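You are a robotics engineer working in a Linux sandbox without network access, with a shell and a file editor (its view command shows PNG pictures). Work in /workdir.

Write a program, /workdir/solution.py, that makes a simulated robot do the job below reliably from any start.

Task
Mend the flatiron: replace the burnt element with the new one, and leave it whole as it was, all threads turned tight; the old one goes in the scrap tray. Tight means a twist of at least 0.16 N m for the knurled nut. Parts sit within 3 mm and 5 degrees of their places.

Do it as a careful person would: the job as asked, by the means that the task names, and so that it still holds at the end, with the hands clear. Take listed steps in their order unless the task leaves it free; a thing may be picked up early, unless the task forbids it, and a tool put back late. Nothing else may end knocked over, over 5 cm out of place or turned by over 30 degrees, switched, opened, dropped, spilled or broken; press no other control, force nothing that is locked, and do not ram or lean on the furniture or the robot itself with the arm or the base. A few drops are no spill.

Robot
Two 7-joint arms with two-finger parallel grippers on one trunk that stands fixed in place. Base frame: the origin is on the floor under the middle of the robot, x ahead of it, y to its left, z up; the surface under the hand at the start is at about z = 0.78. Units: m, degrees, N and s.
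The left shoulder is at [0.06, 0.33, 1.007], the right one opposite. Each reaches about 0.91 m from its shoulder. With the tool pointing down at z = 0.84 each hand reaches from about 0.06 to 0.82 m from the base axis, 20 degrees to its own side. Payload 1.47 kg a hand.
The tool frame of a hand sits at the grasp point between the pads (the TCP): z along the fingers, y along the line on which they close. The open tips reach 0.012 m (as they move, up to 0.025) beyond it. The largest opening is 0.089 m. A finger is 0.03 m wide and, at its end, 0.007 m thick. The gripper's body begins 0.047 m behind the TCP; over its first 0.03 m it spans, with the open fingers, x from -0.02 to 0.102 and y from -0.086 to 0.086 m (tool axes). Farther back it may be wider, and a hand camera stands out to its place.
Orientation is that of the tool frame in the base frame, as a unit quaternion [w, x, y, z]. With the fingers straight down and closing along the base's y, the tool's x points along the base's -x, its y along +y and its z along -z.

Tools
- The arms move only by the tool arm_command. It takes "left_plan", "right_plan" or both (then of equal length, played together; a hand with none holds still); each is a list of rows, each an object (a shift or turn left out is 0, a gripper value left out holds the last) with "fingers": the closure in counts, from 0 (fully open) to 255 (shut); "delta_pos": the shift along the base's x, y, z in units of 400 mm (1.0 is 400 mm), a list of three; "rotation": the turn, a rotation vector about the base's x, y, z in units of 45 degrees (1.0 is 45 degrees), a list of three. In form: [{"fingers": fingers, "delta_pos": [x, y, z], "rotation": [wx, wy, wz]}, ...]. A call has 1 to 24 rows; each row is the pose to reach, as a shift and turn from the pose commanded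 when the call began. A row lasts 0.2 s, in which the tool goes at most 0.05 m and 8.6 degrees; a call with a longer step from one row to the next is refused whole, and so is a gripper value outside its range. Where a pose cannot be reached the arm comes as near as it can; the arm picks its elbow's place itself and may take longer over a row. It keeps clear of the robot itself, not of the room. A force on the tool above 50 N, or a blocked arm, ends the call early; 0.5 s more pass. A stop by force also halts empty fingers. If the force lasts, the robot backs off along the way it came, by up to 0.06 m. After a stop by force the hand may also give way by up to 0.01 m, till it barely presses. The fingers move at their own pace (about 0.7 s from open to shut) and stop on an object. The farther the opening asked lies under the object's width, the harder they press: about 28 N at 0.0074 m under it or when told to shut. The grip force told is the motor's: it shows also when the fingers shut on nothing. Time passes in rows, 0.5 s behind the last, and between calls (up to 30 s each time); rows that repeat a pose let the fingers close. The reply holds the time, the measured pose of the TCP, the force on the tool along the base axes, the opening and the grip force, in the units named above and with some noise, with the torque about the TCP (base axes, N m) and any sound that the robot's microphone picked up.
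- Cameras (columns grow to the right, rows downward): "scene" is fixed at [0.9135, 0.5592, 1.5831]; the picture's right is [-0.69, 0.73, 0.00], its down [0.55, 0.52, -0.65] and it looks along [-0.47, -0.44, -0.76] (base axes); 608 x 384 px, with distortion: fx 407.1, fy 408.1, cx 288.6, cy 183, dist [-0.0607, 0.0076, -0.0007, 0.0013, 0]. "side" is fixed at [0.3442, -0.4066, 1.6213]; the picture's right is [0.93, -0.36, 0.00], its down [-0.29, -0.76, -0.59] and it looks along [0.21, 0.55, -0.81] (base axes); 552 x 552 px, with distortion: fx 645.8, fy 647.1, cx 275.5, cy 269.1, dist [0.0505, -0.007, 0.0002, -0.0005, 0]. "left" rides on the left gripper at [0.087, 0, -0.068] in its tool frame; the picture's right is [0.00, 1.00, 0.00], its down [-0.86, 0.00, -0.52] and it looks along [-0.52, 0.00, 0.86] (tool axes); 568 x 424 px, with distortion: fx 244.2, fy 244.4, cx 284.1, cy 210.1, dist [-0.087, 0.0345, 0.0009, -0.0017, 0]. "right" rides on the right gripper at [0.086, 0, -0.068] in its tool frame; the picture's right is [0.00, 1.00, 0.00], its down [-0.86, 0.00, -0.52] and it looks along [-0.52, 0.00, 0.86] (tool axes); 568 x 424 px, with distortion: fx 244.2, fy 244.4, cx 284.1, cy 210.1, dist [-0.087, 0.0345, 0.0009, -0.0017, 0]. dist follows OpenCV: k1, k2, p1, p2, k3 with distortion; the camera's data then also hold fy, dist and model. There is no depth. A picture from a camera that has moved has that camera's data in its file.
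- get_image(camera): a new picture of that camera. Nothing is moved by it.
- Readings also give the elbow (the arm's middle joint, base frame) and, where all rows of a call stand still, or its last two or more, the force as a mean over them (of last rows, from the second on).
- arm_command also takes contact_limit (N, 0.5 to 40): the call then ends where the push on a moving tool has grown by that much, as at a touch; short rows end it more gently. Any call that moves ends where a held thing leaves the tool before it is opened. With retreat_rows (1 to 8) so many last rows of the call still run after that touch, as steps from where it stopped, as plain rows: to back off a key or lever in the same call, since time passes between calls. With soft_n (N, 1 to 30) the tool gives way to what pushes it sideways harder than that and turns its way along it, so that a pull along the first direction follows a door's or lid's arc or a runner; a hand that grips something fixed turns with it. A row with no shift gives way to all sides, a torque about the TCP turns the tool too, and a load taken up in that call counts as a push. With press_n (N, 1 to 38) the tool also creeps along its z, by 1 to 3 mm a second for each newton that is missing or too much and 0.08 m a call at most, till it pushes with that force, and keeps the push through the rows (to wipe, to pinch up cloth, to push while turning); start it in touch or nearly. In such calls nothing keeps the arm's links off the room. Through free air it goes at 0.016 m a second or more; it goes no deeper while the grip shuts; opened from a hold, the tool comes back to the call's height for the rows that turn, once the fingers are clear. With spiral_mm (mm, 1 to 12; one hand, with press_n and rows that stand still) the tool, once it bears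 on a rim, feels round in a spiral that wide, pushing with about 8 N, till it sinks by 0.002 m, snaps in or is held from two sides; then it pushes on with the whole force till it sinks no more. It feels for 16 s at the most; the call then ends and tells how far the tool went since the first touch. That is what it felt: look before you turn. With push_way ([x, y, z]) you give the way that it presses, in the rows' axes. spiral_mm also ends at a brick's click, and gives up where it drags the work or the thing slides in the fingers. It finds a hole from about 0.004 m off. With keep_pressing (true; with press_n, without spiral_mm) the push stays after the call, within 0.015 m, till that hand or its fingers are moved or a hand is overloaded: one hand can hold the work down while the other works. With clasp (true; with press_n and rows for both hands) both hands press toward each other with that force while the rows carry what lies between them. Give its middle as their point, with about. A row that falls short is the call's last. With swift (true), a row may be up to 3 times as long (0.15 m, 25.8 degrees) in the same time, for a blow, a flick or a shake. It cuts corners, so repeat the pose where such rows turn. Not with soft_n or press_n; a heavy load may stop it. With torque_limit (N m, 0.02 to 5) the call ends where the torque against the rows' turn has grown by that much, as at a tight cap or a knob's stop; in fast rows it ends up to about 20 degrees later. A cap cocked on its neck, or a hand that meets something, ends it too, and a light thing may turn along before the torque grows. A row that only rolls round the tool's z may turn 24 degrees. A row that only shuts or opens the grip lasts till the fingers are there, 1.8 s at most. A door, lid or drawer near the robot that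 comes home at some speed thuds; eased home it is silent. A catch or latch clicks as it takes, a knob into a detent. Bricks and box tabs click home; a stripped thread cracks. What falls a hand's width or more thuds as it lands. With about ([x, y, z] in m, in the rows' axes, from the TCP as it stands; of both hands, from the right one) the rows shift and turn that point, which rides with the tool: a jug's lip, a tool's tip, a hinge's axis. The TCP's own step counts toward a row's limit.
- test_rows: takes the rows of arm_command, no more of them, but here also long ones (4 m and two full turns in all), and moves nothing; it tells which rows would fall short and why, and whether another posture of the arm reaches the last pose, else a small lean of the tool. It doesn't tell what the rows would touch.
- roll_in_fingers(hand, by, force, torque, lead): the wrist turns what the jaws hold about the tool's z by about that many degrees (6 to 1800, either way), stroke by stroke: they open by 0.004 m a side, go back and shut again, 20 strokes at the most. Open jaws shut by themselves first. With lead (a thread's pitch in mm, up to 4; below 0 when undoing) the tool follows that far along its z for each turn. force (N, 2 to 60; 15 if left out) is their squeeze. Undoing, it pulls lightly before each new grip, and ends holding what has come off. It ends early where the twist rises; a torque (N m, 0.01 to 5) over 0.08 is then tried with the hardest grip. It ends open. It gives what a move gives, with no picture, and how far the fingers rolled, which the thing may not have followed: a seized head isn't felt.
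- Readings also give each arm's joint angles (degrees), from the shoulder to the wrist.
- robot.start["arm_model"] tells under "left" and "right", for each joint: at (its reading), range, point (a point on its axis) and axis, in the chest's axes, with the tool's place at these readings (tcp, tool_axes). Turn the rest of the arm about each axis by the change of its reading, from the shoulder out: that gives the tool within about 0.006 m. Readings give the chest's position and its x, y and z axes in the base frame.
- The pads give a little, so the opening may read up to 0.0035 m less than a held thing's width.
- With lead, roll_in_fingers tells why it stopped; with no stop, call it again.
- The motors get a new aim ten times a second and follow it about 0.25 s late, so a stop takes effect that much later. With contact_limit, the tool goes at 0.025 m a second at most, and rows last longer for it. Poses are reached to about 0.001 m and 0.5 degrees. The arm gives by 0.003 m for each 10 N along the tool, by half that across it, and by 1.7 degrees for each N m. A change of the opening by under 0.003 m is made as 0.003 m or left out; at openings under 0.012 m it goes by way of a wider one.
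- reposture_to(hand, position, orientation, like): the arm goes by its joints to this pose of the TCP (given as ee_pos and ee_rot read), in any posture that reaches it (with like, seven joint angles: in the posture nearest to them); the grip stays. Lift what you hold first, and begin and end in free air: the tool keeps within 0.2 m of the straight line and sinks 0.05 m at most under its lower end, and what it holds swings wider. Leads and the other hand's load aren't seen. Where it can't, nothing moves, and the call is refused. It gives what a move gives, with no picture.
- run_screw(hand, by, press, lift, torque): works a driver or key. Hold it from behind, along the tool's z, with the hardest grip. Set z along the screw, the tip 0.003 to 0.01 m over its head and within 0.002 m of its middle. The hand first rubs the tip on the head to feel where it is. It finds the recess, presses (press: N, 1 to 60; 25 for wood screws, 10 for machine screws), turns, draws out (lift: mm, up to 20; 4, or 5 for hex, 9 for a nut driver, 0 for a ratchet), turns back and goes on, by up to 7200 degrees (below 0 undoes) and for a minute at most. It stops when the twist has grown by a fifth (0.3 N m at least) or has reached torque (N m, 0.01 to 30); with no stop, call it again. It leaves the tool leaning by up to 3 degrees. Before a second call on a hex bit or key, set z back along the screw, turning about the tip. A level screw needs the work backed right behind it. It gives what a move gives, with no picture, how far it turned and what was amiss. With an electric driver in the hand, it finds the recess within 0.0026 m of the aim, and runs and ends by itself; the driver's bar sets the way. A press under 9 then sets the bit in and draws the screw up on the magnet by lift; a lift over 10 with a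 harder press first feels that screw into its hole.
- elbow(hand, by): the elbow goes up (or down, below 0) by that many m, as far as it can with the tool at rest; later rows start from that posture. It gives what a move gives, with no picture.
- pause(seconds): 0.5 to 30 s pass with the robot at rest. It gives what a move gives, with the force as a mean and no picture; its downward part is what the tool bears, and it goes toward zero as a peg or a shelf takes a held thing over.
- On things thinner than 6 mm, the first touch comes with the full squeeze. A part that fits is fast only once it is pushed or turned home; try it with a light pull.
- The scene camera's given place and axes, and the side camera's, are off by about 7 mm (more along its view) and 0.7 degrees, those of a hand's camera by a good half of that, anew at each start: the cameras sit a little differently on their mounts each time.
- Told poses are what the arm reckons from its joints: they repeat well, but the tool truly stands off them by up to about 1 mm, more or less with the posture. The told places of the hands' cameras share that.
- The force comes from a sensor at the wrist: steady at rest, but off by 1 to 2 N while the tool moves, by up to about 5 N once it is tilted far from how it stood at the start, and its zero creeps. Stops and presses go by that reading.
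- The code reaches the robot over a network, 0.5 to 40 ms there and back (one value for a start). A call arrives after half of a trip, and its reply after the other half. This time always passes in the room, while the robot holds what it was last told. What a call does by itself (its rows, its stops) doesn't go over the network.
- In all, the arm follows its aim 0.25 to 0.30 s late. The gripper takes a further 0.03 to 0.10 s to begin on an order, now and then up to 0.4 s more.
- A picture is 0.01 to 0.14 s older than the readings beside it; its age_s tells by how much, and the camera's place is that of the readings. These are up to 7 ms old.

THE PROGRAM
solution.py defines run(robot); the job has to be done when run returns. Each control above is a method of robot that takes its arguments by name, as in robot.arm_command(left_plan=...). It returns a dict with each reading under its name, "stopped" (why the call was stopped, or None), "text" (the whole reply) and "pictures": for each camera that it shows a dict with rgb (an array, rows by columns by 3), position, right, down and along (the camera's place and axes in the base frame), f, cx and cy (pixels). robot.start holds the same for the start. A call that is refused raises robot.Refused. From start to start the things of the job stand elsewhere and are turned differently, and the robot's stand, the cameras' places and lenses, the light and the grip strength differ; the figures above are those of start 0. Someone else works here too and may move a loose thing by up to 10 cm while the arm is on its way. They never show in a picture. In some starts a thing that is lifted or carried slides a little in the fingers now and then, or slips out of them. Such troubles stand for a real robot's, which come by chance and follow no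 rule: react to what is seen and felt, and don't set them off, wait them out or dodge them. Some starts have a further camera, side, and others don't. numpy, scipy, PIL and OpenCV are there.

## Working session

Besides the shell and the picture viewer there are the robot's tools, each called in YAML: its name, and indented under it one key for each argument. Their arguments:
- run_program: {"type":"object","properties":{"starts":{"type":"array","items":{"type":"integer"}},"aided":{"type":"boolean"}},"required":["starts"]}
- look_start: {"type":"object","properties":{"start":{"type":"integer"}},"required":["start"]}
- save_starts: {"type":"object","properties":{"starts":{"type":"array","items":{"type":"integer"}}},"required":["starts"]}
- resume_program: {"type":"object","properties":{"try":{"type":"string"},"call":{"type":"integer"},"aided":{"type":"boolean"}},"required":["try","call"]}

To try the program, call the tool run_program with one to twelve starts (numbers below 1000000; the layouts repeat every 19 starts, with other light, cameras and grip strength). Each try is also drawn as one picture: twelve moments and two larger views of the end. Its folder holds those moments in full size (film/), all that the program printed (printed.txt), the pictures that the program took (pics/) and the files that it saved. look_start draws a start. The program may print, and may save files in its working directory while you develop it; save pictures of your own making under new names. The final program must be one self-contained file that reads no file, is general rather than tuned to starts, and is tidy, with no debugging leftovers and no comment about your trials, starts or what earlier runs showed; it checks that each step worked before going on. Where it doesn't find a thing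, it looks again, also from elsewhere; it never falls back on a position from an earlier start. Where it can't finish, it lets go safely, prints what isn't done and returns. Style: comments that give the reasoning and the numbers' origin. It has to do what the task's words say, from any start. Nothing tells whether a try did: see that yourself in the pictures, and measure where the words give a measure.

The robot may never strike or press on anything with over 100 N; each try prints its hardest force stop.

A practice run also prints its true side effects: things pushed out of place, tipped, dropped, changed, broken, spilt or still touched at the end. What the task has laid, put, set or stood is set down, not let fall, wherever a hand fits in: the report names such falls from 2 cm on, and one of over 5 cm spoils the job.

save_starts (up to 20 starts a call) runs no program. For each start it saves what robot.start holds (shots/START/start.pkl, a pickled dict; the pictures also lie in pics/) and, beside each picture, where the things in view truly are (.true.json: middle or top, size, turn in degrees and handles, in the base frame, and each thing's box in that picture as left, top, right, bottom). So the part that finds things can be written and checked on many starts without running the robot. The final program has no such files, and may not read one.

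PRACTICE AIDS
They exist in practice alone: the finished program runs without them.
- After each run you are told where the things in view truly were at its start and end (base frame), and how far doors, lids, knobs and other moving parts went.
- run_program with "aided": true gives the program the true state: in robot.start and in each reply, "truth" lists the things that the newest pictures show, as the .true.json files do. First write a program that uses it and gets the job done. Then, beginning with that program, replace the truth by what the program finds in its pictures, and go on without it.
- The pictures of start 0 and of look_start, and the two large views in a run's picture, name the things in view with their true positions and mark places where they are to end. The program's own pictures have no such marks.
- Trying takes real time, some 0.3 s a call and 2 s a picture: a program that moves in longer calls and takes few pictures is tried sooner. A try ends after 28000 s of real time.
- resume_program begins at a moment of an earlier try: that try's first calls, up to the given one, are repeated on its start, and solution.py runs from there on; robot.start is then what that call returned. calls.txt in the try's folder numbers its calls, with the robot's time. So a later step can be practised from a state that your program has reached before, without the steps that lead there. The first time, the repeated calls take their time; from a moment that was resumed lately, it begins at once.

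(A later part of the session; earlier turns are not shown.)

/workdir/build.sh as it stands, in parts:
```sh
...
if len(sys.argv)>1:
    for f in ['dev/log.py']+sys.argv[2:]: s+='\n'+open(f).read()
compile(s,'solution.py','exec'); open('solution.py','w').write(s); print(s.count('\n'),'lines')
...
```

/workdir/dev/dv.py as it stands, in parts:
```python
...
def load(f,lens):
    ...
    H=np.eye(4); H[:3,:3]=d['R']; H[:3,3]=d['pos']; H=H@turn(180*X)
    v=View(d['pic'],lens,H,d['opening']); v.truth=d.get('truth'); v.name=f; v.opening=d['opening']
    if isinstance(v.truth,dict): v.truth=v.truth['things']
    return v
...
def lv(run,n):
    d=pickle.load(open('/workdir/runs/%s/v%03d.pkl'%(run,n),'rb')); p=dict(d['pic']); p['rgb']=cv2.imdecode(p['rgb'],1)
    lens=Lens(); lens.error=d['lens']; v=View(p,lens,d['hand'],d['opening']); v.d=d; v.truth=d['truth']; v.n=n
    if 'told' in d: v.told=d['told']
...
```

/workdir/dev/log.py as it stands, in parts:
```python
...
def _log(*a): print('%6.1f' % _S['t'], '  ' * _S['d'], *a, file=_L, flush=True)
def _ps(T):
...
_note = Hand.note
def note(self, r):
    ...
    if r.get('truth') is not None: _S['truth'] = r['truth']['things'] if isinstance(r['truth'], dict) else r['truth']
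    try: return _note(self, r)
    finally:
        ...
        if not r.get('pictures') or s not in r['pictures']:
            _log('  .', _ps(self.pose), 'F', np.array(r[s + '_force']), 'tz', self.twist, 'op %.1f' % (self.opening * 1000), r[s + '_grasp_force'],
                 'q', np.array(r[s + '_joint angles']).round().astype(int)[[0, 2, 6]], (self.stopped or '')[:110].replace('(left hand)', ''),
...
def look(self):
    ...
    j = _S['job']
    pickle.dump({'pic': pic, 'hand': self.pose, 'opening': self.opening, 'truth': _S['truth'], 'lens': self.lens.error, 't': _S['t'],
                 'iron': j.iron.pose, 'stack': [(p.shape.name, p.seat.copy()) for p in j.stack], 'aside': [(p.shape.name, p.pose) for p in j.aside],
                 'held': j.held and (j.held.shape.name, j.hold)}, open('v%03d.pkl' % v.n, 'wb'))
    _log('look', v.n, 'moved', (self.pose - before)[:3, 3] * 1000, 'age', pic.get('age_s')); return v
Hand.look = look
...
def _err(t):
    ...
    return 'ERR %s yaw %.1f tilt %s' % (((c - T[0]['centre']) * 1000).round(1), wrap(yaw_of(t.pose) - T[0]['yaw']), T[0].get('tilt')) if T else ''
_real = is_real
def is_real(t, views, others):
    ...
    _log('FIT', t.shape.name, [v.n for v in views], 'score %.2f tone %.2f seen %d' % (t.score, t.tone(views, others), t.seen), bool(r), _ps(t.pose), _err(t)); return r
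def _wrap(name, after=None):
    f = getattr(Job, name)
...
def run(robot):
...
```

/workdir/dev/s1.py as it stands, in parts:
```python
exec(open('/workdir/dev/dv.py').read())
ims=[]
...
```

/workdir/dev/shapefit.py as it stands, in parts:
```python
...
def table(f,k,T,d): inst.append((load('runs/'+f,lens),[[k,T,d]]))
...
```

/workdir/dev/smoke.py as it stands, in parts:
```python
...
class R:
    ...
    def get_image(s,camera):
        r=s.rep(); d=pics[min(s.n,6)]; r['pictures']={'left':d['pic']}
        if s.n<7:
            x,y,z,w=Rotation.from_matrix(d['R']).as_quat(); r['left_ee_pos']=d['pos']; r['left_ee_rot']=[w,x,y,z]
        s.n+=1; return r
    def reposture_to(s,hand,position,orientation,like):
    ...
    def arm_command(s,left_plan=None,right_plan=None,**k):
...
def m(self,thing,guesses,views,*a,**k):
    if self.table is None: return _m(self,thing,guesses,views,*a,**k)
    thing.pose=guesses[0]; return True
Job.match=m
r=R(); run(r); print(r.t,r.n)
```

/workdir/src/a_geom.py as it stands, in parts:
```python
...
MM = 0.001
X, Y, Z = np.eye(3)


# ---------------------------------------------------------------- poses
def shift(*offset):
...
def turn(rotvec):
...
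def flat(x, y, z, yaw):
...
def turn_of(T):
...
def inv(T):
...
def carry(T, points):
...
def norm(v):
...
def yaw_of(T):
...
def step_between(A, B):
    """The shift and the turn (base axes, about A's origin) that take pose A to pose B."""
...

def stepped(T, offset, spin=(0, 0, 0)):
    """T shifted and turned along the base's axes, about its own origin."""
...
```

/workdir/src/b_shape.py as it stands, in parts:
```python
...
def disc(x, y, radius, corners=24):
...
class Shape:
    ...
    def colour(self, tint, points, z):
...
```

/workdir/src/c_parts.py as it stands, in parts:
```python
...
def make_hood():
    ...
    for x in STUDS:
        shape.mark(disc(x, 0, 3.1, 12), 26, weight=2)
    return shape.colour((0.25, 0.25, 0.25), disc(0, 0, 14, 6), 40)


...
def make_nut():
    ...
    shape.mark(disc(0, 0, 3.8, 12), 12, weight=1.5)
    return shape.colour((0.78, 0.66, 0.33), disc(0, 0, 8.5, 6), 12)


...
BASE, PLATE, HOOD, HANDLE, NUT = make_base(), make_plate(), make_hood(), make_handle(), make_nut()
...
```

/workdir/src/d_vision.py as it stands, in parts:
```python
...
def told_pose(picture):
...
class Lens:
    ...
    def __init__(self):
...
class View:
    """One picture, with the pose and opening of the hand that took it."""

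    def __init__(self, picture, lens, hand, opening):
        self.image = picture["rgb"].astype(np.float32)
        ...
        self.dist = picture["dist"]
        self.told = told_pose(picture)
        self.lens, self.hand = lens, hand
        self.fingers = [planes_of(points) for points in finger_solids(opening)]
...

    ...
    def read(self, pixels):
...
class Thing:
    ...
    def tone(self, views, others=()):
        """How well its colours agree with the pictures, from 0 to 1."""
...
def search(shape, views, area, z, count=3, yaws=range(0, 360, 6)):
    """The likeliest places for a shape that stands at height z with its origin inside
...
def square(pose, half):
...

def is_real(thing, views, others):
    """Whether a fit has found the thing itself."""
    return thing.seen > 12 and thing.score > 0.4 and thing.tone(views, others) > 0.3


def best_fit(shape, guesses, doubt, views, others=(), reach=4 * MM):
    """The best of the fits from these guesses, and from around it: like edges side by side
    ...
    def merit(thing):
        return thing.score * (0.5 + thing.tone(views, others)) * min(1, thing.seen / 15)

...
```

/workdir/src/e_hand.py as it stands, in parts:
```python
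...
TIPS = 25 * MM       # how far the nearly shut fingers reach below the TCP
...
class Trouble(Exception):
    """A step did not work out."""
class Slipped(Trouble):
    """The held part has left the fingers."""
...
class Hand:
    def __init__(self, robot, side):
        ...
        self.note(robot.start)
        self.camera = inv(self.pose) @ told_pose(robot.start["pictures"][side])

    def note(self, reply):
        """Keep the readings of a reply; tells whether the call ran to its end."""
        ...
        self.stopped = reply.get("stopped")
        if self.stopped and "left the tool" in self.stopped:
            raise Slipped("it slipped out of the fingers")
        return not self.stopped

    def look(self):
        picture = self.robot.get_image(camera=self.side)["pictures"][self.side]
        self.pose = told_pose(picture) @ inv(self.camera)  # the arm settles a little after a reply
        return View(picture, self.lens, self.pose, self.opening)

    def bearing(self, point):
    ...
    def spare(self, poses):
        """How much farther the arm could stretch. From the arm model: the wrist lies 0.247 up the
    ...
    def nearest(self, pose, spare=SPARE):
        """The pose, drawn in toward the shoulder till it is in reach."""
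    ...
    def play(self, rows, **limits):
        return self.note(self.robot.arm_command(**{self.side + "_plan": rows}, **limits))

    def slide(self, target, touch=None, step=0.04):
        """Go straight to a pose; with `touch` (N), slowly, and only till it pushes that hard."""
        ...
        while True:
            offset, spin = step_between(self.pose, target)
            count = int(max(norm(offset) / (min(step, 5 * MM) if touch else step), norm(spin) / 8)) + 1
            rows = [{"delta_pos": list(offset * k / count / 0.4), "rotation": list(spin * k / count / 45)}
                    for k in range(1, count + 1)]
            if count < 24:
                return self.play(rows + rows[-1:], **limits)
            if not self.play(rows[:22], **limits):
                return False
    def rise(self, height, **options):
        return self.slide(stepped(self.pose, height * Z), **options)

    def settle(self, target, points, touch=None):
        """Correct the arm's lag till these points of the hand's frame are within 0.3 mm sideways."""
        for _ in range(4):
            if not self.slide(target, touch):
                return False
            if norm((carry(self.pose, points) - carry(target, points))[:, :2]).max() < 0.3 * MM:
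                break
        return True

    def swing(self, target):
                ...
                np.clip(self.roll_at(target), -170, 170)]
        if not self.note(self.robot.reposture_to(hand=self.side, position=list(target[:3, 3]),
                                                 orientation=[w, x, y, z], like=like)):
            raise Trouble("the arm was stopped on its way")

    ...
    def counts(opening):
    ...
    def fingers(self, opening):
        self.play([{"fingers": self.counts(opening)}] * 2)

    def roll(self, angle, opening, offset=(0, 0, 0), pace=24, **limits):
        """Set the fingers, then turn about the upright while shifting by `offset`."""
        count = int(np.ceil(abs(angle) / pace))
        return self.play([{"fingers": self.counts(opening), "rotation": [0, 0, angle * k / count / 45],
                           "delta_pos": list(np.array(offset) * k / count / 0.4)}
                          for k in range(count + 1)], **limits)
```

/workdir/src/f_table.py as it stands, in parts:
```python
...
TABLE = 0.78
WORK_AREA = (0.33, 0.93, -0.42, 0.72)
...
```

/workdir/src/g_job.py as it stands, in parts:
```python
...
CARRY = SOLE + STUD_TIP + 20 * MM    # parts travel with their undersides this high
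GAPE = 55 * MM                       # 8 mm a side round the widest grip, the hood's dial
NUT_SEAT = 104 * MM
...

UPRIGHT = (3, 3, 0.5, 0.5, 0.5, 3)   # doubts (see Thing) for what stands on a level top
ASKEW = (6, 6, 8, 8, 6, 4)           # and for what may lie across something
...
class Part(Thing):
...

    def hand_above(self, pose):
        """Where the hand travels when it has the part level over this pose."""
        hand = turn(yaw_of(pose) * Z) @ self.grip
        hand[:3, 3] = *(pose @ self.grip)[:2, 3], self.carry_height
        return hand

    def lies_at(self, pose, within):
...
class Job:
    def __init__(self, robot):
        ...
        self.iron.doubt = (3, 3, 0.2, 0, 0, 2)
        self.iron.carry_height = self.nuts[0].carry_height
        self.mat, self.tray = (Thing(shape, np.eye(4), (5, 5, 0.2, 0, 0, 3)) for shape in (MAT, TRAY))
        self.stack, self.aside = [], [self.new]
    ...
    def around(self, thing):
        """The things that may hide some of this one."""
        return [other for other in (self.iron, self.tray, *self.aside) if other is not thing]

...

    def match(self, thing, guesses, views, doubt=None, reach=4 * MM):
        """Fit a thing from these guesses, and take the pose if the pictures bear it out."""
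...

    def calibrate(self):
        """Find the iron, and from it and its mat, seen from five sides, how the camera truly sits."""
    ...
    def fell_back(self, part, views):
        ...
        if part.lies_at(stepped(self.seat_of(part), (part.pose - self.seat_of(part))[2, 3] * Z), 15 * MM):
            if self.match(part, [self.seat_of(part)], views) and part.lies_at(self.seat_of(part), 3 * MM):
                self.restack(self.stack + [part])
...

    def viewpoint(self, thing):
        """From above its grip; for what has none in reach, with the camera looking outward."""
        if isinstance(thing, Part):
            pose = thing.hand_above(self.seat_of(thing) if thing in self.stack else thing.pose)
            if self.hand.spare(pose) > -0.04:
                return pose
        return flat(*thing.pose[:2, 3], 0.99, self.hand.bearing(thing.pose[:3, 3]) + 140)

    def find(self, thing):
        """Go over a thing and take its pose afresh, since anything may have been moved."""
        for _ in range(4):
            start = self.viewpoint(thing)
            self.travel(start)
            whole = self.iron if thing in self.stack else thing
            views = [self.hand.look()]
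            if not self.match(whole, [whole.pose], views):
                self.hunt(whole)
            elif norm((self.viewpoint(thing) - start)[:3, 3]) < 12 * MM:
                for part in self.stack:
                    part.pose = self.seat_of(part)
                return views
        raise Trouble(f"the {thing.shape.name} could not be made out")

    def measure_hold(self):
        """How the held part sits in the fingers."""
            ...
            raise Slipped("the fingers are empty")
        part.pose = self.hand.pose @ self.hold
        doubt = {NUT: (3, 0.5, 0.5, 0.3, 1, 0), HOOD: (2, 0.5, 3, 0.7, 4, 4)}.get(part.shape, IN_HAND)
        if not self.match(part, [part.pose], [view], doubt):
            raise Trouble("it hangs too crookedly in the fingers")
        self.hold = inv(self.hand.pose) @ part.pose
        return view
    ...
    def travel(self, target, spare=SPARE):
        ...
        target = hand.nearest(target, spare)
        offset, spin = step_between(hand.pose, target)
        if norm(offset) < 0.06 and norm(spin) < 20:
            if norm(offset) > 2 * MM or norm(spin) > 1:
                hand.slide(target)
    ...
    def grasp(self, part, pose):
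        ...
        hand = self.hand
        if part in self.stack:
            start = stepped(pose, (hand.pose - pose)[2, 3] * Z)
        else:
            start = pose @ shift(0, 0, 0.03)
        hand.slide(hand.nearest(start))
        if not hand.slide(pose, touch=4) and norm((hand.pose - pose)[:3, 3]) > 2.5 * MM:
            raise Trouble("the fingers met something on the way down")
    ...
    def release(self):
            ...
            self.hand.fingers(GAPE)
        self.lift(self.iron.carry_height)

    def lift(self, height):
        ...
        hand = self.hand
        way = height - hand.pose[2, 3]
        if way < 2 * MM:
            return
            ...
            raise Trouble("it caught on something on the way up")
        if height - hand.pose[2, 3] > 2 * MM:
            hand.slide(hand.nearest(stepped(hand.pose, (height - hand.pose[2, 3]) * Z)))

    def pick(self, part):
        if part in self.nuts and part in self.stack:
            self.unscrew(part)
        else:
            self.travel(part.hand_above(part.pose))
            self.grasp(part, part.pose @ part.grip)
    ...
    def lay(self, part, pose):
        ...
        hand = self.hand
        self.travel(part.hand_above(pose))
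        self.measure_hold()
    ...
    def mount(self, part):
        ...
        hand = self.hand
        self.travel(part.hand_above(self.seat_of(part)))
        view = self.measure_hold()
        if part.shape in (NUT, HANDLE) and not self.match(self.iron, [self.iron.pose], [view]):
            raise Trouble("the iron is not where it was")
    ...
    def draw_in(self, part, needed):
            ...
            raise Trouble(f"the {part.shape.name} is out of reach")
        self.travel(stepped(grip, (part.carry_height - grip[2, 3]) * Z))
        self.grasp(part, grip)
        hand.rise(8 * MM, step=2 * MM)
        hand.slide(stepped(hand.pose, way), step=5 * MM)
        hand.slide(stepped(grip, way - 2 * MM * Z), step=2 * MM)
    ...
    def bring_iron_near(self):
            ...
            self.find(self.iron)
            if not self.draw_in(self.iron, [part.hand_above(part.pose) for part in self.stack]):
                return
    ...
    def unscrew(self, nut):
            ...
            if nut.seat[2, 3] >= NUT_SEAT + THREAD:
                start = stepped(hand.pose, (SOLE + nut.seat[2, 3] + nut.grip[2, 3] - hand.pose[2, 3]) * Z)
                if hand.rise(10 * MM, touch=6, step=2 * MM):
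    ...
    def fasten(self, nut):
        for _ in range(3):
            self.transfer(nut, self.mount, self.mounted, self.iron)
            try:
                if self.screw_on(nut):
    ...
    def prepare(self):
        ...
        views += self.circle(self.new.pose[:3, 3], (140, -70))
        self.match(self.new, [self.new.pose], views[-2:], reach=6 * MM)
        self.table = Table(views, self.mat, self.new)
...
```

View /workdir/v/m1.png

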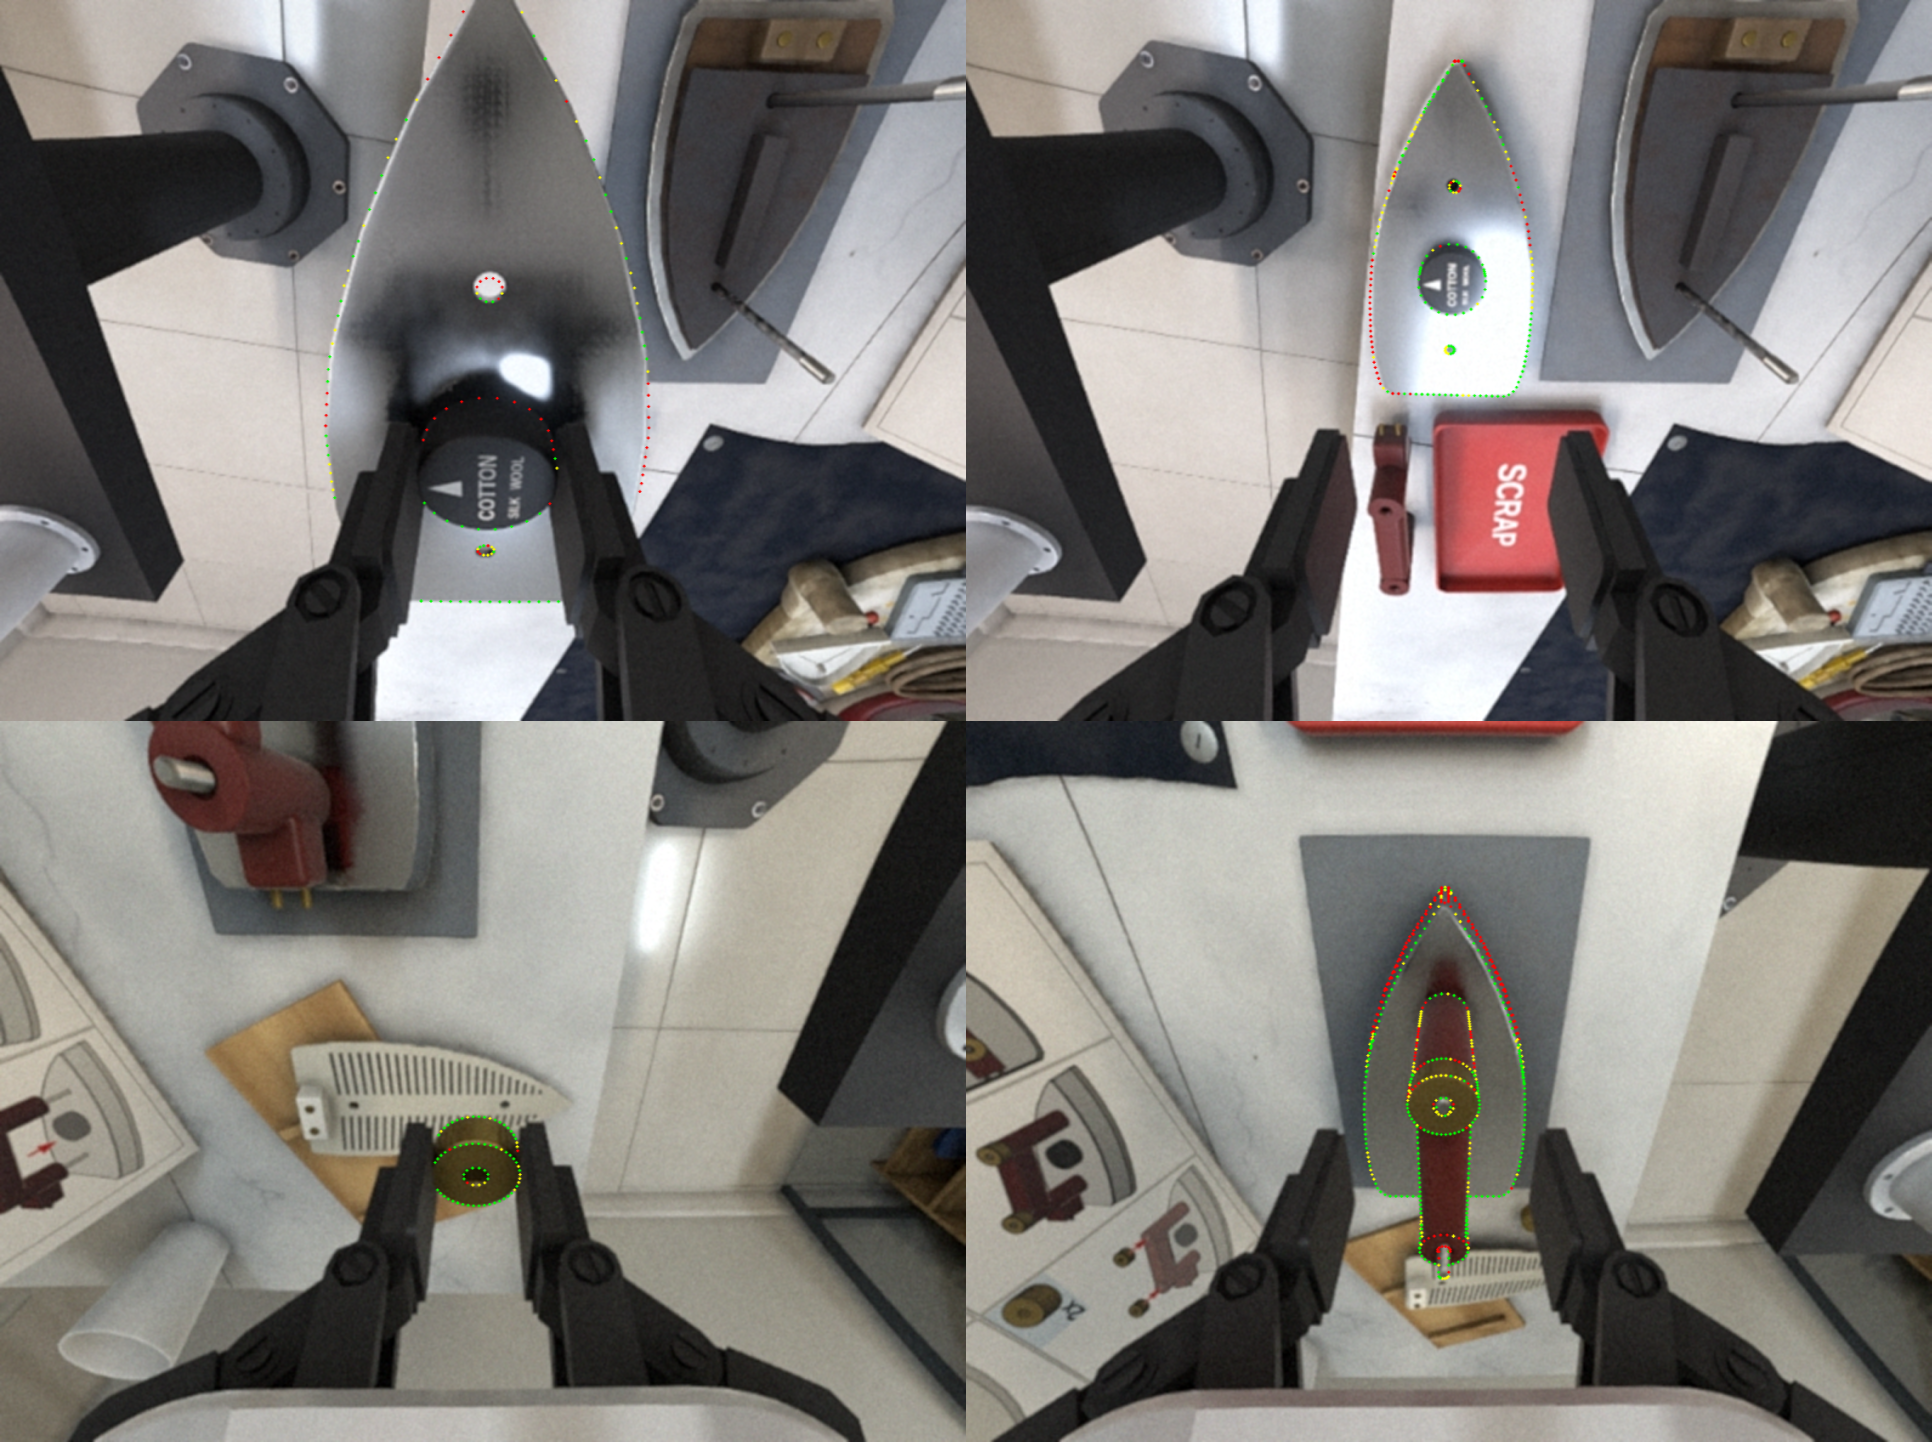

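```bash
cd /workdir; python3 - <<'E'
import sys; sys.path.insert(0,'dev'); from ed import sub
sub('c_parts.py','disc(x, 0, 3.1, 12), 26','disc(x, 0, 3.5, 12), 26')
sub('c_parts.py','(0.78, 0.66, 0.33)','(0.62, 0.52, 0.24)')
sub('c_parts.py','shape.colour((0.25, 0.25, 0.25), disc(0, 0, 14, 6), 40)','shape.colour((0.33, 0.33, 0.34), disc(0, 0, 15, 6), 40)')
# camera in the readings' frame
sub('d_vision.py','def __init__(self, picture, lens, hand, opening):','def __init__(self, picture, told, lens, hand, opening):')
sub('d_vision.py','''        self.told = told_pose(picture)
        self.lens, self.hand = lens, hand''','''        self.told, self.lens, self.hand = told, lens, hand''')
sub('e_hand.py','''        self.pose = told_pose(picture) @ inv(self.camera)  # the arm settles a little after a reply
        return View(picture, self.lens, self.pose, self.opening)''','''        # The camera's axes are told more finely than the tool's. Its place has an offset of its
        # own, of up to 1 mm, so the place is taken from the readings that the arm is steered by.
        pose = shift(self.pose[:3, 3]) @ turn_of(told_pose(picture) @ inv(self.camera))
        return View(picture, pose @ self.camera, self.lens, pose, self.opening)''')
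sub('e_hand.py','''        self.camera = inv(self.pose)''','''        self.aim = self.pose  # the commanded pose, which rows are reckoned from
        self.camera = inv(self.pose)''')
sub('e_hand.py','''        if self.stopped and "left the tool" in self.stopped:
            raise Slipped("it slipped out of the fingers")
''','''        if self.stopped:
            self.aim = self.pose
            if "left the tool" in self.stopped:
                raise Slipped("it slipped out of the fingers")
''')
sub('e_hand.py','''        return self.note(self.robot.arm_command(**{self.side + "_plan": rows}, **limits))
''','''        """Rows of (shift, turn, finger counts or None), in m and degrees."""
        plan = [{"delta_pos": list(np.divide(offset, 0.4)), "rotation": list(np.divide(spin, 45)),
                 **({} if fingers is None else {"fingers": fingers})} for offset, spin, fingers in rows]
        reply = self.robot.arm_command(**{self.side + "_plan": plan}, **limits)
        self.aim = stepped(self.aim, *rows[-1][:2])
        return self.note(reply)
''')
sub('e_hand.py','offset, spin = step_between(self.pose, target)\n            count','offset, spin = step_between(self.aim, target)\n            count')
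sub('e_hand.py','''            rows = [{"delta_pos": list(offset * k / count / 0.4), "rotation": list(spin * k / count / 45)}
                    for k in range(1, count + 1)]''','''            rows = [(offset * k / count, spin * k / count, None) for k in range(1, count + 1)]''')
sub('e_hand.py','if not self.play(rows[:22], **limits):','if not self.play(rows[:24] if count > 26 else rows[:20], **limits):')
sub('e_hand.py','stepped(self.pose, height * Z)','stepped(self.aim, height * Z)')
sub('e_hand.py','''within 0.3 mm sideways."""
        for _ in range(4):
            if not self.slide(target, touch):
                return False
            if norm((carry(self.pose, points) - carry(target, points))[:, :2]).max() < 0.3 * MM:
                break
        return True''','''within 0.35 mm sideways."""
        for attempt in range(4):
            if attempt:
                self.aim = self.pose
            if not self.slide(target, touch):
                return False
            if norm((carry(self.pose, points) - carry(target, points))[:, :2]).max() < 0.35 * MM:
                break
        return True''')
sub('e_hand.py','''        if not self.note(self.robot.reposture_to(hand=self.side, position=list(target[:3, 3]),
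                                                 orientation=[w, x, y, z], like=like)):
''','''        reply = self.robot.reposture_to(hand=self.side, position=list(target[:3, 3]),
                                        orientation=[w, x, y, z], like=like)
        self.aim = target
        if not self.note(reply):
''')
sub('e_hand.py','self.play([{"fingers": self.counts(opening)}] * 2)','self.play([(STILL, STILL, self.counts(opening))] * 2)')
sub('e_hand.py','''        return self.play([{"fingers": self.counts(opening), "rotation": [0, 0, angle * k / count / 45],
                           "delta_pos": list(np.array(offset) * k / count / 0.4)}
                          for k in range(count + 1)], **limits)''','''        return self.play([(offset * k / count, angle * k / count * Z, self.counts(opening))
                          for k in range(count + 1)], **limits)''')
sub('e_hand.py','offset=(0, 0, 0), pace','offset=STILL, pace')
sub('a_geom.py','X, Y, Z = np.eye(3)\n','X, Y, Z = np.eye(3)\nSTILL = np.zeros(3)\n')
sub('a_geom.py','spin=(0, 0, 0)','spin=STILL')
sub('d_vision.py','''def is_real(thing, views, others):
    """Whether a fit has found the thing itself."""
    return thing.seen > 12 and thing.score > 0.4 and thing.tone(views, others) > 0.3


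''','')
sub('d_vision.py','* min(1, thing.seen / 15)','* thing.seen / (thing.seen + 15)')
s=open('src/g_job.py').read()
a=s.index('    def match(self'); b=s.index('    def calibrate(self')
s=s[:a]+'''    def match(self, thing, guesses, views, least, doubt=None, reach=4 * MM):
        """Fit a thing from these guesses, and take the pose if it scores at least this much."""
        found = best_fit(thing.shape, guesses, doubt or thing.doubt, views, self.around(thing), reach)
        if found.score < least or found.seen < 20:
            return False
        thing.pose = found.pose
        return True

    def scan(self, thing, views, area=WORK_AREA):
        """Find a thing anywhere in an area of the table."""
        if self.table:
            area = np.clip(area, [self.table.front - 0.02] * 2 + [-1] * 2, [self.table.front + DEPTH + 0.03] * 2 + [1] * 2)
        z, doubt, rivals = SOLE if thing is self.iron else TABLE, thing.doubt, []
        if thing in self.aside:
            z, doubt = TABLE + (15 if thing is self.new else 3) * MM, ASKEW[:5] + (4 * (thing.shape is not NUT),)
            rivals = [other.pose for other in self.around(thing)]  # several parts share one outline
        yaws = [yaw_of(thing.pose)] if thing.shape is NUT else range(0, 360, 6)
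        guesses = [guess for guess in search(thing.shape, views, area, z, 5, yaws)
                   if all(norm((guess - rival)[:2, 3]) > 0.022 for rival in rivals)]
        return self.match(thing, [thing.pose, *guesses[:3]], views, LIKELY, doubt, 6 * MM)

'''+s[b:]
a=s.index('    def viewpoint(self'); b=s.index('    def measure_hold(self')
s=s[:a]+'''    def viewpoint(self, thing):
        """From above its grip; for what has none in reach, with the camera looking outward."""
        if isinstance(thing, Part) and self.hand.spare(thing.hand_above(thing.pose)) > -0.04:
            return thing.hand_above(thing.pose)
        return flat(*thing.pose[:2, 3], 0.99, self.hand.bearing(thing.pose[:3, 3]) + 140)

    def find(self, thing):
        """Go over a thing and take its pose afresh, since anything may have been moved."""
        if thing in self.stack:
            thing = self.iron
        for _ in range(4):
            start = self.viewpoint(thing)
            self.travel(start)
            views = [self.hand.look()]
            if not (self.match(thing, [thing.pose], views, SURE) or self.scan(thing, views, square(thing.pose, 0.12))):
                self.hunt(thing)
                thing = self.iron if thing in self.stack else thing
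            elif norm((self.viewpoint(thing) - start)[:3, 3]) < 12 * MM:
                for part in self.stack:
                    part.pose = self.seat_of(part)
                return
        raise Trouble(f"the {thing.shape.name} could not be made out")

'''+s[b:]
open('src/g_job.py','w').write(s)
sub('g_job.py','''    def hand_above(self, pose):
        """Where the hand travels when it has the part level over this pose."""
        hand = turn(yaw_of(pose) * Z) @ self.grip
        hand[:3, 3] = *(pose @ self.grip)[:2, 3], self.carry_height
        return hand
''','''    def hand_above(self, pose, holding=False):
        """Where the hand travels over the part at this pose, or with the part."""
        hand = turn(yaw_of(pose) * Z) @ self.grip
        hand[:3, 3] = *(pose @ self.grip)[:2, 3], self.carry_height if holding else CLEAR
        return hand
''')
sub('g_job.py','GAPE = 55','CLEAR = CARRY + TIPS + 3 * MM        # and the empty hand this high\nGAPE = 55')
sub('g_job.py','UPRIGHT = ','SURE, LIKELY = 0.55, 0.4             # scores of a fit: beyond doubt; enough if nothing fits better\nUPRIGHT = ')
sub('g_job.py','        self.iron.carry_height = self.nuts[0].carry_height\n','')
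sub('g_job.py','self.lift(self.iron.carry_height)','self.lift(CLEAR)')
sub('g_job.py','(self.iron, self.tray, *self.aside)','(self.iron, *self.aside)')
sub('g_job.py','self.match(part, [self.seat_of(part)], views)','self.match(part, [self.seat_of(part)], views, LIKELY)')
sub('g_job.py','self.match(part, [part.pose], [view], doubt)','self.match(part, [part.pose], [view], 0.3, doubt)')
sub('g_job.py','self.hold = inv(self.hand.pose) @ part.pose','self.hold = inv(view.hand) @ part.pose')
sub('g_job.py','part.pose = self.hand.pose @ self.hold\n        doubt','part.pose = view.hand @ self.hold\n        doubt')
sub('g_job.py','self.match(self.iron, [self.iron.pose], [view])','self.match(self.iron, [self.iron.pose], [view], 0.3)')
sub('g_job.py','views[-2:], reach','views[-2:], SURE, reach')
sub('g_job.py','self.travel(part.hand_above(pose))','self.travel(part.hand_above(pose, True))')
sub('g_job.py','self.travel(part.hand_above(self.seat_of(part)))','self.travel(part.hand_above(self.seat_of(part), True))')
sub('g_job.py','[part.hand_above(part.pose) for part in self.stack]','[part.hand_above(part.pose, True) for part in self.stack]')
sub('g_job.py','(part.carry_height - grip[2, 3])','(CLEAR - grip[2, 3])')
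sub('g_job.py','offset, spin = step_between(hand.pose, target)','offset, spin = step_between(hand.aim, target)')
sub('g_job.py','if norm(offset) > 2 * MM or norm(spin) > 1:','if norm(offset) > 0.3 * MM or norm(spin) > 0.3:')
sub('g_job.py','''        if part in self.stack:
            start = stepped(pose, (hand.pose - pose)[2, 3] * Z)
        else:
            start = pose @ shift(0, 0, 0.03)
        hand.slide(hand.nearest(start))
''','''        if part not in self.stack:
            hand.slide(hand.nearest(pose @ shift(0, 0, 0.03)))
''')
sub('g_job.py','''        way = height - hand.pose[2, 3]
''','''        way = height - hand.aim[2, 3]
''')
sub('g_job.py','''        if height - hand.pose[2, 3] > 2 * MM:
            hand.slide(hand.nearest(stepped(hand.pose, (height - hand.pose[2, 3]) * Z)))''','''        if height - hand.aim[2, 3] > 2 * MM:
            hand.slide(hand.nearest(stepped(hand.aim, (height - hand.aim[2, 3]) * Z)))''')
sub('g_job.py','hand.slide(stepped(hand.pose, way), step','hand.slide(stepped(hand.aim, way), step')
sub('g_job.py','start = stepped(hand.pose, (SOLE + nut.seat[2, 3] + nut.grip[2, 3] - hand.pose[2, 3]) * Z)','start = hand.aim')
sub('g_job.py','''        if part in self.nuts and part in self.stack:
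            self.unscrew(part)
        else:''','''        if part in self.nuts and part in self.stack:
            self.unscrew(part)
            part.pose = flat(*part.pose[:3, 3], yaw_of(self.hand.pose))
        else:''')
sub('g_job.py','''            self.transfer(nut, self.mount, self.mounted, self.iron)
            try:''','''            self.transfer(nut, self.mount, self.mounted, self.iron)
            try:''')
s=open('dev/log.py').read()
a=s.index('_real = is_real'); b=s.index('def _wrap')
s=s[:a]+'''_best = best_fit
def best_fit(shape, guesses, doubt, views, others=(), reach=4 * MM):
    t = _best(shape, guesses, doubt, views, others, reach)
    _log('FIT', t.shape.name, [v.n for v in views], 'g%d score %.2f tone %.2f seen %d' % (len(guesses), t.score, t.tone(views, others), t.seen), _ps(t.pose), _err(t)); return t
'''+s[b:]
s=s.replace("'hand': self.pose,","'hand': v.hand, 'told': v.told,").replace(""", 'moved', (self.pose - before)[:3, 3] * 1000, 'age', pic.get('age_s')""","")
s=s.replace("_log('  .', _ps(self.pose),","_log('  .', _ps(self.pose), 'lag', ((self.pose - aim)[:3, 3] * 1000).round(1),").replace("    try: return _note(self, r)","    aim = getattr(self, 'aim', np.eye(4))\n    try: return _note(self, r)")
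open('dev/log.py','w').write(s)
s=open('dev/dv.py').read()
s=s.replace("View(d['pic'],lens,H","View(d['pic'],told_pose(d['pic']),lens,H").replace("View(p,lens,d['hand']","View(p,told_pose(p),lens,d['hand']"); open('dev/dv.py','w').write(s)
s=open('dev/smoke.py').read()
s=s.replace("    if self.table is None: return _m","    if self.table is None and len(views)==2 and self.robot.n<=5: return _m").replace("if s.n<7:","if s.n<7:").replace("            x,y,z,w=Rotation.from_matrix(d['R']).as_quat(); r['left_ee_pos']=d['pos']; r['left_ee_rot']=[w,x,y,z]","            H[0].pose[:3,3]=d['pos']")
s=s.replace("r=R(); run(r)","H=[0]; _l=Hand.look\ndef l(self):\n    H[0]=self; v=_l(self)\n    if self.robot.n>7: v.hand=self.pose\n    return v\nHand.look=l\nr=R(); run(r)")
open('dev/smoke.py','w').write(s)
E
./build.sh dev; python3 dev/smoke.py 2 | tail -22
```

```text
1420 lines
  grasp iron 24 s spare 0.029
  grasp nut 38 s spare 0.045
  grasp nut 106 s spare 0.033
  grasp handle 172 s spare 0.046
  grasp hood 194 s spare 0.055
  grasp pressure plate 219 s spare 0.057
  grasp burnt element 251 s spare 0.059
  grasp new element 284 s spare 0.021
  grasp new element 303 s spare 0.020
  grasp pressure plate 333 s spare 0.132
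  grasp hood 358 s spare 0.180
  grasp handle 383 s spare 0.137
  grasp nut 406 s spare 0.045
  grasp nut 426 s spare 0.043
  grasp nut 495 s spare 0.047
  grasp nut 515 s spare 0.031
The flatiron is mended, and the burnt element is in the scrap tray.
581.8 60
```

run_program:
  starts: [0,1,10,13]
  aided: true

```text
start 0: the program ran to its end; ended at 921 s after 442 calls; force stops 0; side effects: none; picture: runs/013_start0/film.png
truly, at the start (base frame, m): flatiron base middle [0.539, 0.17, 0.843], turned -91.0 degrees; new element middle [0.489, 0.404, 0.8], turned 176.0 degrees; chrome hood middle [0.539, 0.17, 0.812], turned -91.0 degrees; red flatiron handle middle [0.54, 0.189, 0.853], turned -91.0 degrees; knurled nut middle [0.54, 0.23, 0.894], turned -91.0 degrees; knurled nut middle [0.538, 0.13, 0.894], turned -91.0 degrees; scrap top [0.537, -0.113, 0.784], turned -91.0 degrees; element rest middle [0.553, 0.438, 0.788], turned -65.0 degrees; scrap tray middle [0.537, -0.113, 0.791], turned -91.0 degrees; grey silicone mat middle [0.539, 0.17, 0.782], turned -91.0 degrees
truly, at the end (base frame, m): flatiron base middle [0.538, 0.171, 0.843], turned -92.0 degrees; new element middle [0.539, 0.173, 0.8], turned -92.0 degrees; chrome hood middle [0.539, 0.171, 0.812], turned -91.0 degrees; red flatiron handle middle [0.54, 0.19, 0.853], turned -92.0 degrees; knurled nut middle [0.54, 0.23, 0.894], turned 67.0 degrees; knurled nut middle [0.537, 0.13, 0.894], turned 101.0 degrees; burnt element middle [0.538, -0.122, 0.792], turned -91.0 degrees; scrap top [0.537, -0.113, 0.784], turned -91.0 degrees; element rest middle [0.553, 0.438, 0.788], turned -65.0 degrees; grey silicone mat middle [0.539, 0.17, 0.782], turned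 -91.0 degrees
new element: it did not come to rest on its seat
new element: it did not come to rest on its seat
new element: it slipped out of the fingers
handle: it did not come to rest on its seat
The flatiron is mended, and the burnt element is in the scrap tray.
end t 920.9 pictures 77

start 1: the program ran to its end; ended at 716 s after 339 calls; force stops 0; side effects: none; picture: runs/013_start1/film.png
truly, at the start (base frame, m): flatiron base middle [0.667, 0.179, 0.843], turned -81.0 degrees; new element middle [0.609, 0.426, 0.801], turned 139.0 degrees; chrome hood middle [0.667, 0.179, 0.812], turned -81.0 degrees; red flatiron handle middle [0.664, 0.198, 0.853], turned -81.0 degrees; knurled nut middle [0.657, 0.238, 0.894], turned -81.0 degrees; knurled nut middle [0.674, 0.139, 0.894], turned -81.0 degrees; scrap top [0.628, -0.1, 0.784], turned -80.0 degrees; scrap tray middle [0.628, -0.1, 0.791], turned -80.0 degrees
truly, at the end (base frame, m): flatiron base middle [0.667, 0.178, 0.843], turned -81.0 degrees; new element middle [0.667, 0.179, 0.8], turned -81.0 degrees; chrome hood middle [0.667, 0.177, 0.812], turned -82.0 degrees; red flatiron handle middle [0.665, 0.197, 0.853], turned -81.0 degrees; knurled nut middle [0.658, 0.237, 0.894], turned 103.0 degrees; knurled nut middle [0.673, 0.138, 0.894], turned 111.0 degrees; burnt element middle [0.629, -0.106, 0.792], turned -80.0 degrees; scrap top [0.628, -0.1, 0.784], turned -80.0 degrees; element rest middle [0.666, 0.492, 0.788], turned -87.0 degrees
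truly, parts that move: large fibre router front antenna turns from 4 (shut) to 95 (open) degrees: 4.4 at the start, 4.4 to 4.4 on the way, 4.4 at the end
The flatiron is mended, and the burnt element is in the scrap tray.
end t 716.0 pictures 59

start 10: the program ran to its end; ended at 1072 s after 715 calls; force stops 0; side effects: none; picture: runs/013_start10/film.png
truly, at the start (base frame, m): flatiron base middle [0.707, 0.108, 0.843], turned -78.0 degrees; new element middle [0.697, 0.428, 0.804], turned 152.0 degrees; chrome hood middle [0.707, 0.108, 0.812], turned -78.0 degrees; red flatiron handle middle [0.703, 0.127, 0.853], turned -78.0 degrees; knurled nut middle [0.694, 0.167, 0.894], turned -78.0 degrees; knurled nut middle [0.715, 0.069, 0.894], turned -78.0 degrees; scrap top [0.746, -0.197, 0.784], turned -85.0 degrees
truly, at the end (base frame, m): flatiron base middle [0.682, 0.118, 0.843], turned -78.0 degrees; new element middle [0.681, 0.12, 0.8], turned -78.0 degrees; chrome hood middle [0.682, 0.119, 0.812], turned -78.0 degrees; red flatiron handle middle [0.733, 0.271, 0.815], turned 0.0 degrees; knurled nut middle [0.645, 0.509, 0.786], turned 134.0 degrees; knurled nut middle [0.606, 0.435, 0.786], turned 76.0 degrees; burnt element middle [0.747, -0.203, 0.792], turned -84.0 degrees; scrap top [0.746, -0.197, 0.784], turned -85.0 degrees
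handle: its holes did not find the studs
handle: its holes did not find the studs
handle: its holes did not find the studs
handle: its holes did not find the studs
handle: its holes did not find the studs
handle: its holes did not find the studs
Stopped: the handle could not be put in its place. Not done: fitting the handle, screwing a nut on, screwing a nut on.
end t 1072.4 pictures 123

start 13: the program ran to its end; ended at 748 s after 356 calls; force stops 0; side effects: none; picture: runs/013_start13/film.png
truly, at the start (base frame, m): flatiron base middle [0.59, 0.087, 0.843], turned -96.0 degrees; new element middle [0.565, 0.359, 0.802], turned 103.0 degrees; chrome hood middle [0.59, 0.087, 0.812], turned -96.0 degrees; red flatiron handle middle [0.592, 0.106, 0.853], turned -96.0 degrees; knurled nut middle [0.596, 0.146, 0.894], turned -96.0 degrees; knurled nut middle [0.586, 0.047, 0.894], turned -96.0 degrees; scrap top [0.572, -0.211, 0.784], turned -76.0 degrees; scrap tray middle [0.572, -0.211, 0.791], turned -76.0 degrees; grey silicone mat middle [0.59, 0.087, 0.782], turned -96.0 degrees
truly, at the end (base frame, m): flatiron base middle [0.59, 0.089, 0.843], turned -96.0 degrees; new element middle [0.562, 0.366, 0.801], turned 104.0 degrees; pressure plate middle [0.484, 0.446, 0.79], turned -100.0 degrees; chrome hood middle [0.472, 0.221, 0.8], turned -90.0 degrees; red flatiron handle middle [0.472, 0.018, 0.815], turned -90.0 degrees; knurled nut middle [0.659, 0.232, 0.786], turned 115.0 degrees; knurled nut middle [0.577, -0.061, 0.786], turned 133.0 degrees; burnt element middle [0.576, -0.221, 0.792], turned -75.0 degrees; scrap top [0.572, -0.211, 0.784], turned -76.0 degrees; element rest middle [0.619, 0.357,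 0.788], turned -80.0 degrees
new element: it did not come to rest on its seat
new element: it did not come to rest on its seat
new element: it did not come to rest on its seat
new element: it did not come to rest on its seat
new element: it did not come to rest on its seat
new element: it did not come to rest on its seat
Stopped: the new element could not be put in its place. Not done: fitting the new element, fitting the pressure plate, fitting the hood, fitting the handle, screwing a nut on, screwing a nut on.
end t 748.4 pictures 62
```

```bash
cd /workdir; cat > dev/lg.sh <<'E'
#!/bin/bash
# lg.sh run t0 t1 : compact log lines
awk -v a=$2 -v b=$3 '$1>=a && $1<=b' /workdir/runs/$1/log.txt | sed -E 's/ +/ /g; s/stopped in row ([0-9]+) : the (force|torque|held).*/STOP\1 \2/; s/\[ /[/g; s/ q \[[^]]*\]//' | cut -c1-${4:-150}
E
chmod +x dev/lg.sh; grep -n "TRANSFER\|PRINT\|FASTEN" runs/013_start13/log.txt | sed -E 's/ +/ /g' | head -12; T=$(grep -m1 "TRANSFER new" runs/013_start13/log.txt | awk '{print $1}'); dev/lg.sh 013_start13 $T $(echo "$T+62" | bc)
```

```text
35: 64.4 TRANSFER nut
79: 145.3 TRANSFER nut
123: 221.5 TRANSFER handle
152: 245.4 TRANSFER hood
182: 275.1 TRANSFER pressure plate
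213: 307.8 TRANSFER burnt element
248: 351.6 TRANSFER new element
295: 398.8 PRINT new element: it did not come to rest on its seat
345: 456.4 PRINT new element: it did not come to rest on its seat
405: 523.0 PRINT new element: it did not come to rest on its seat
468: 590.9 PRINT new element: it did not come to rest on its seat
531: 660.4 PRINT new element: it did not come to rest on its seatbash: bc: command not found
```

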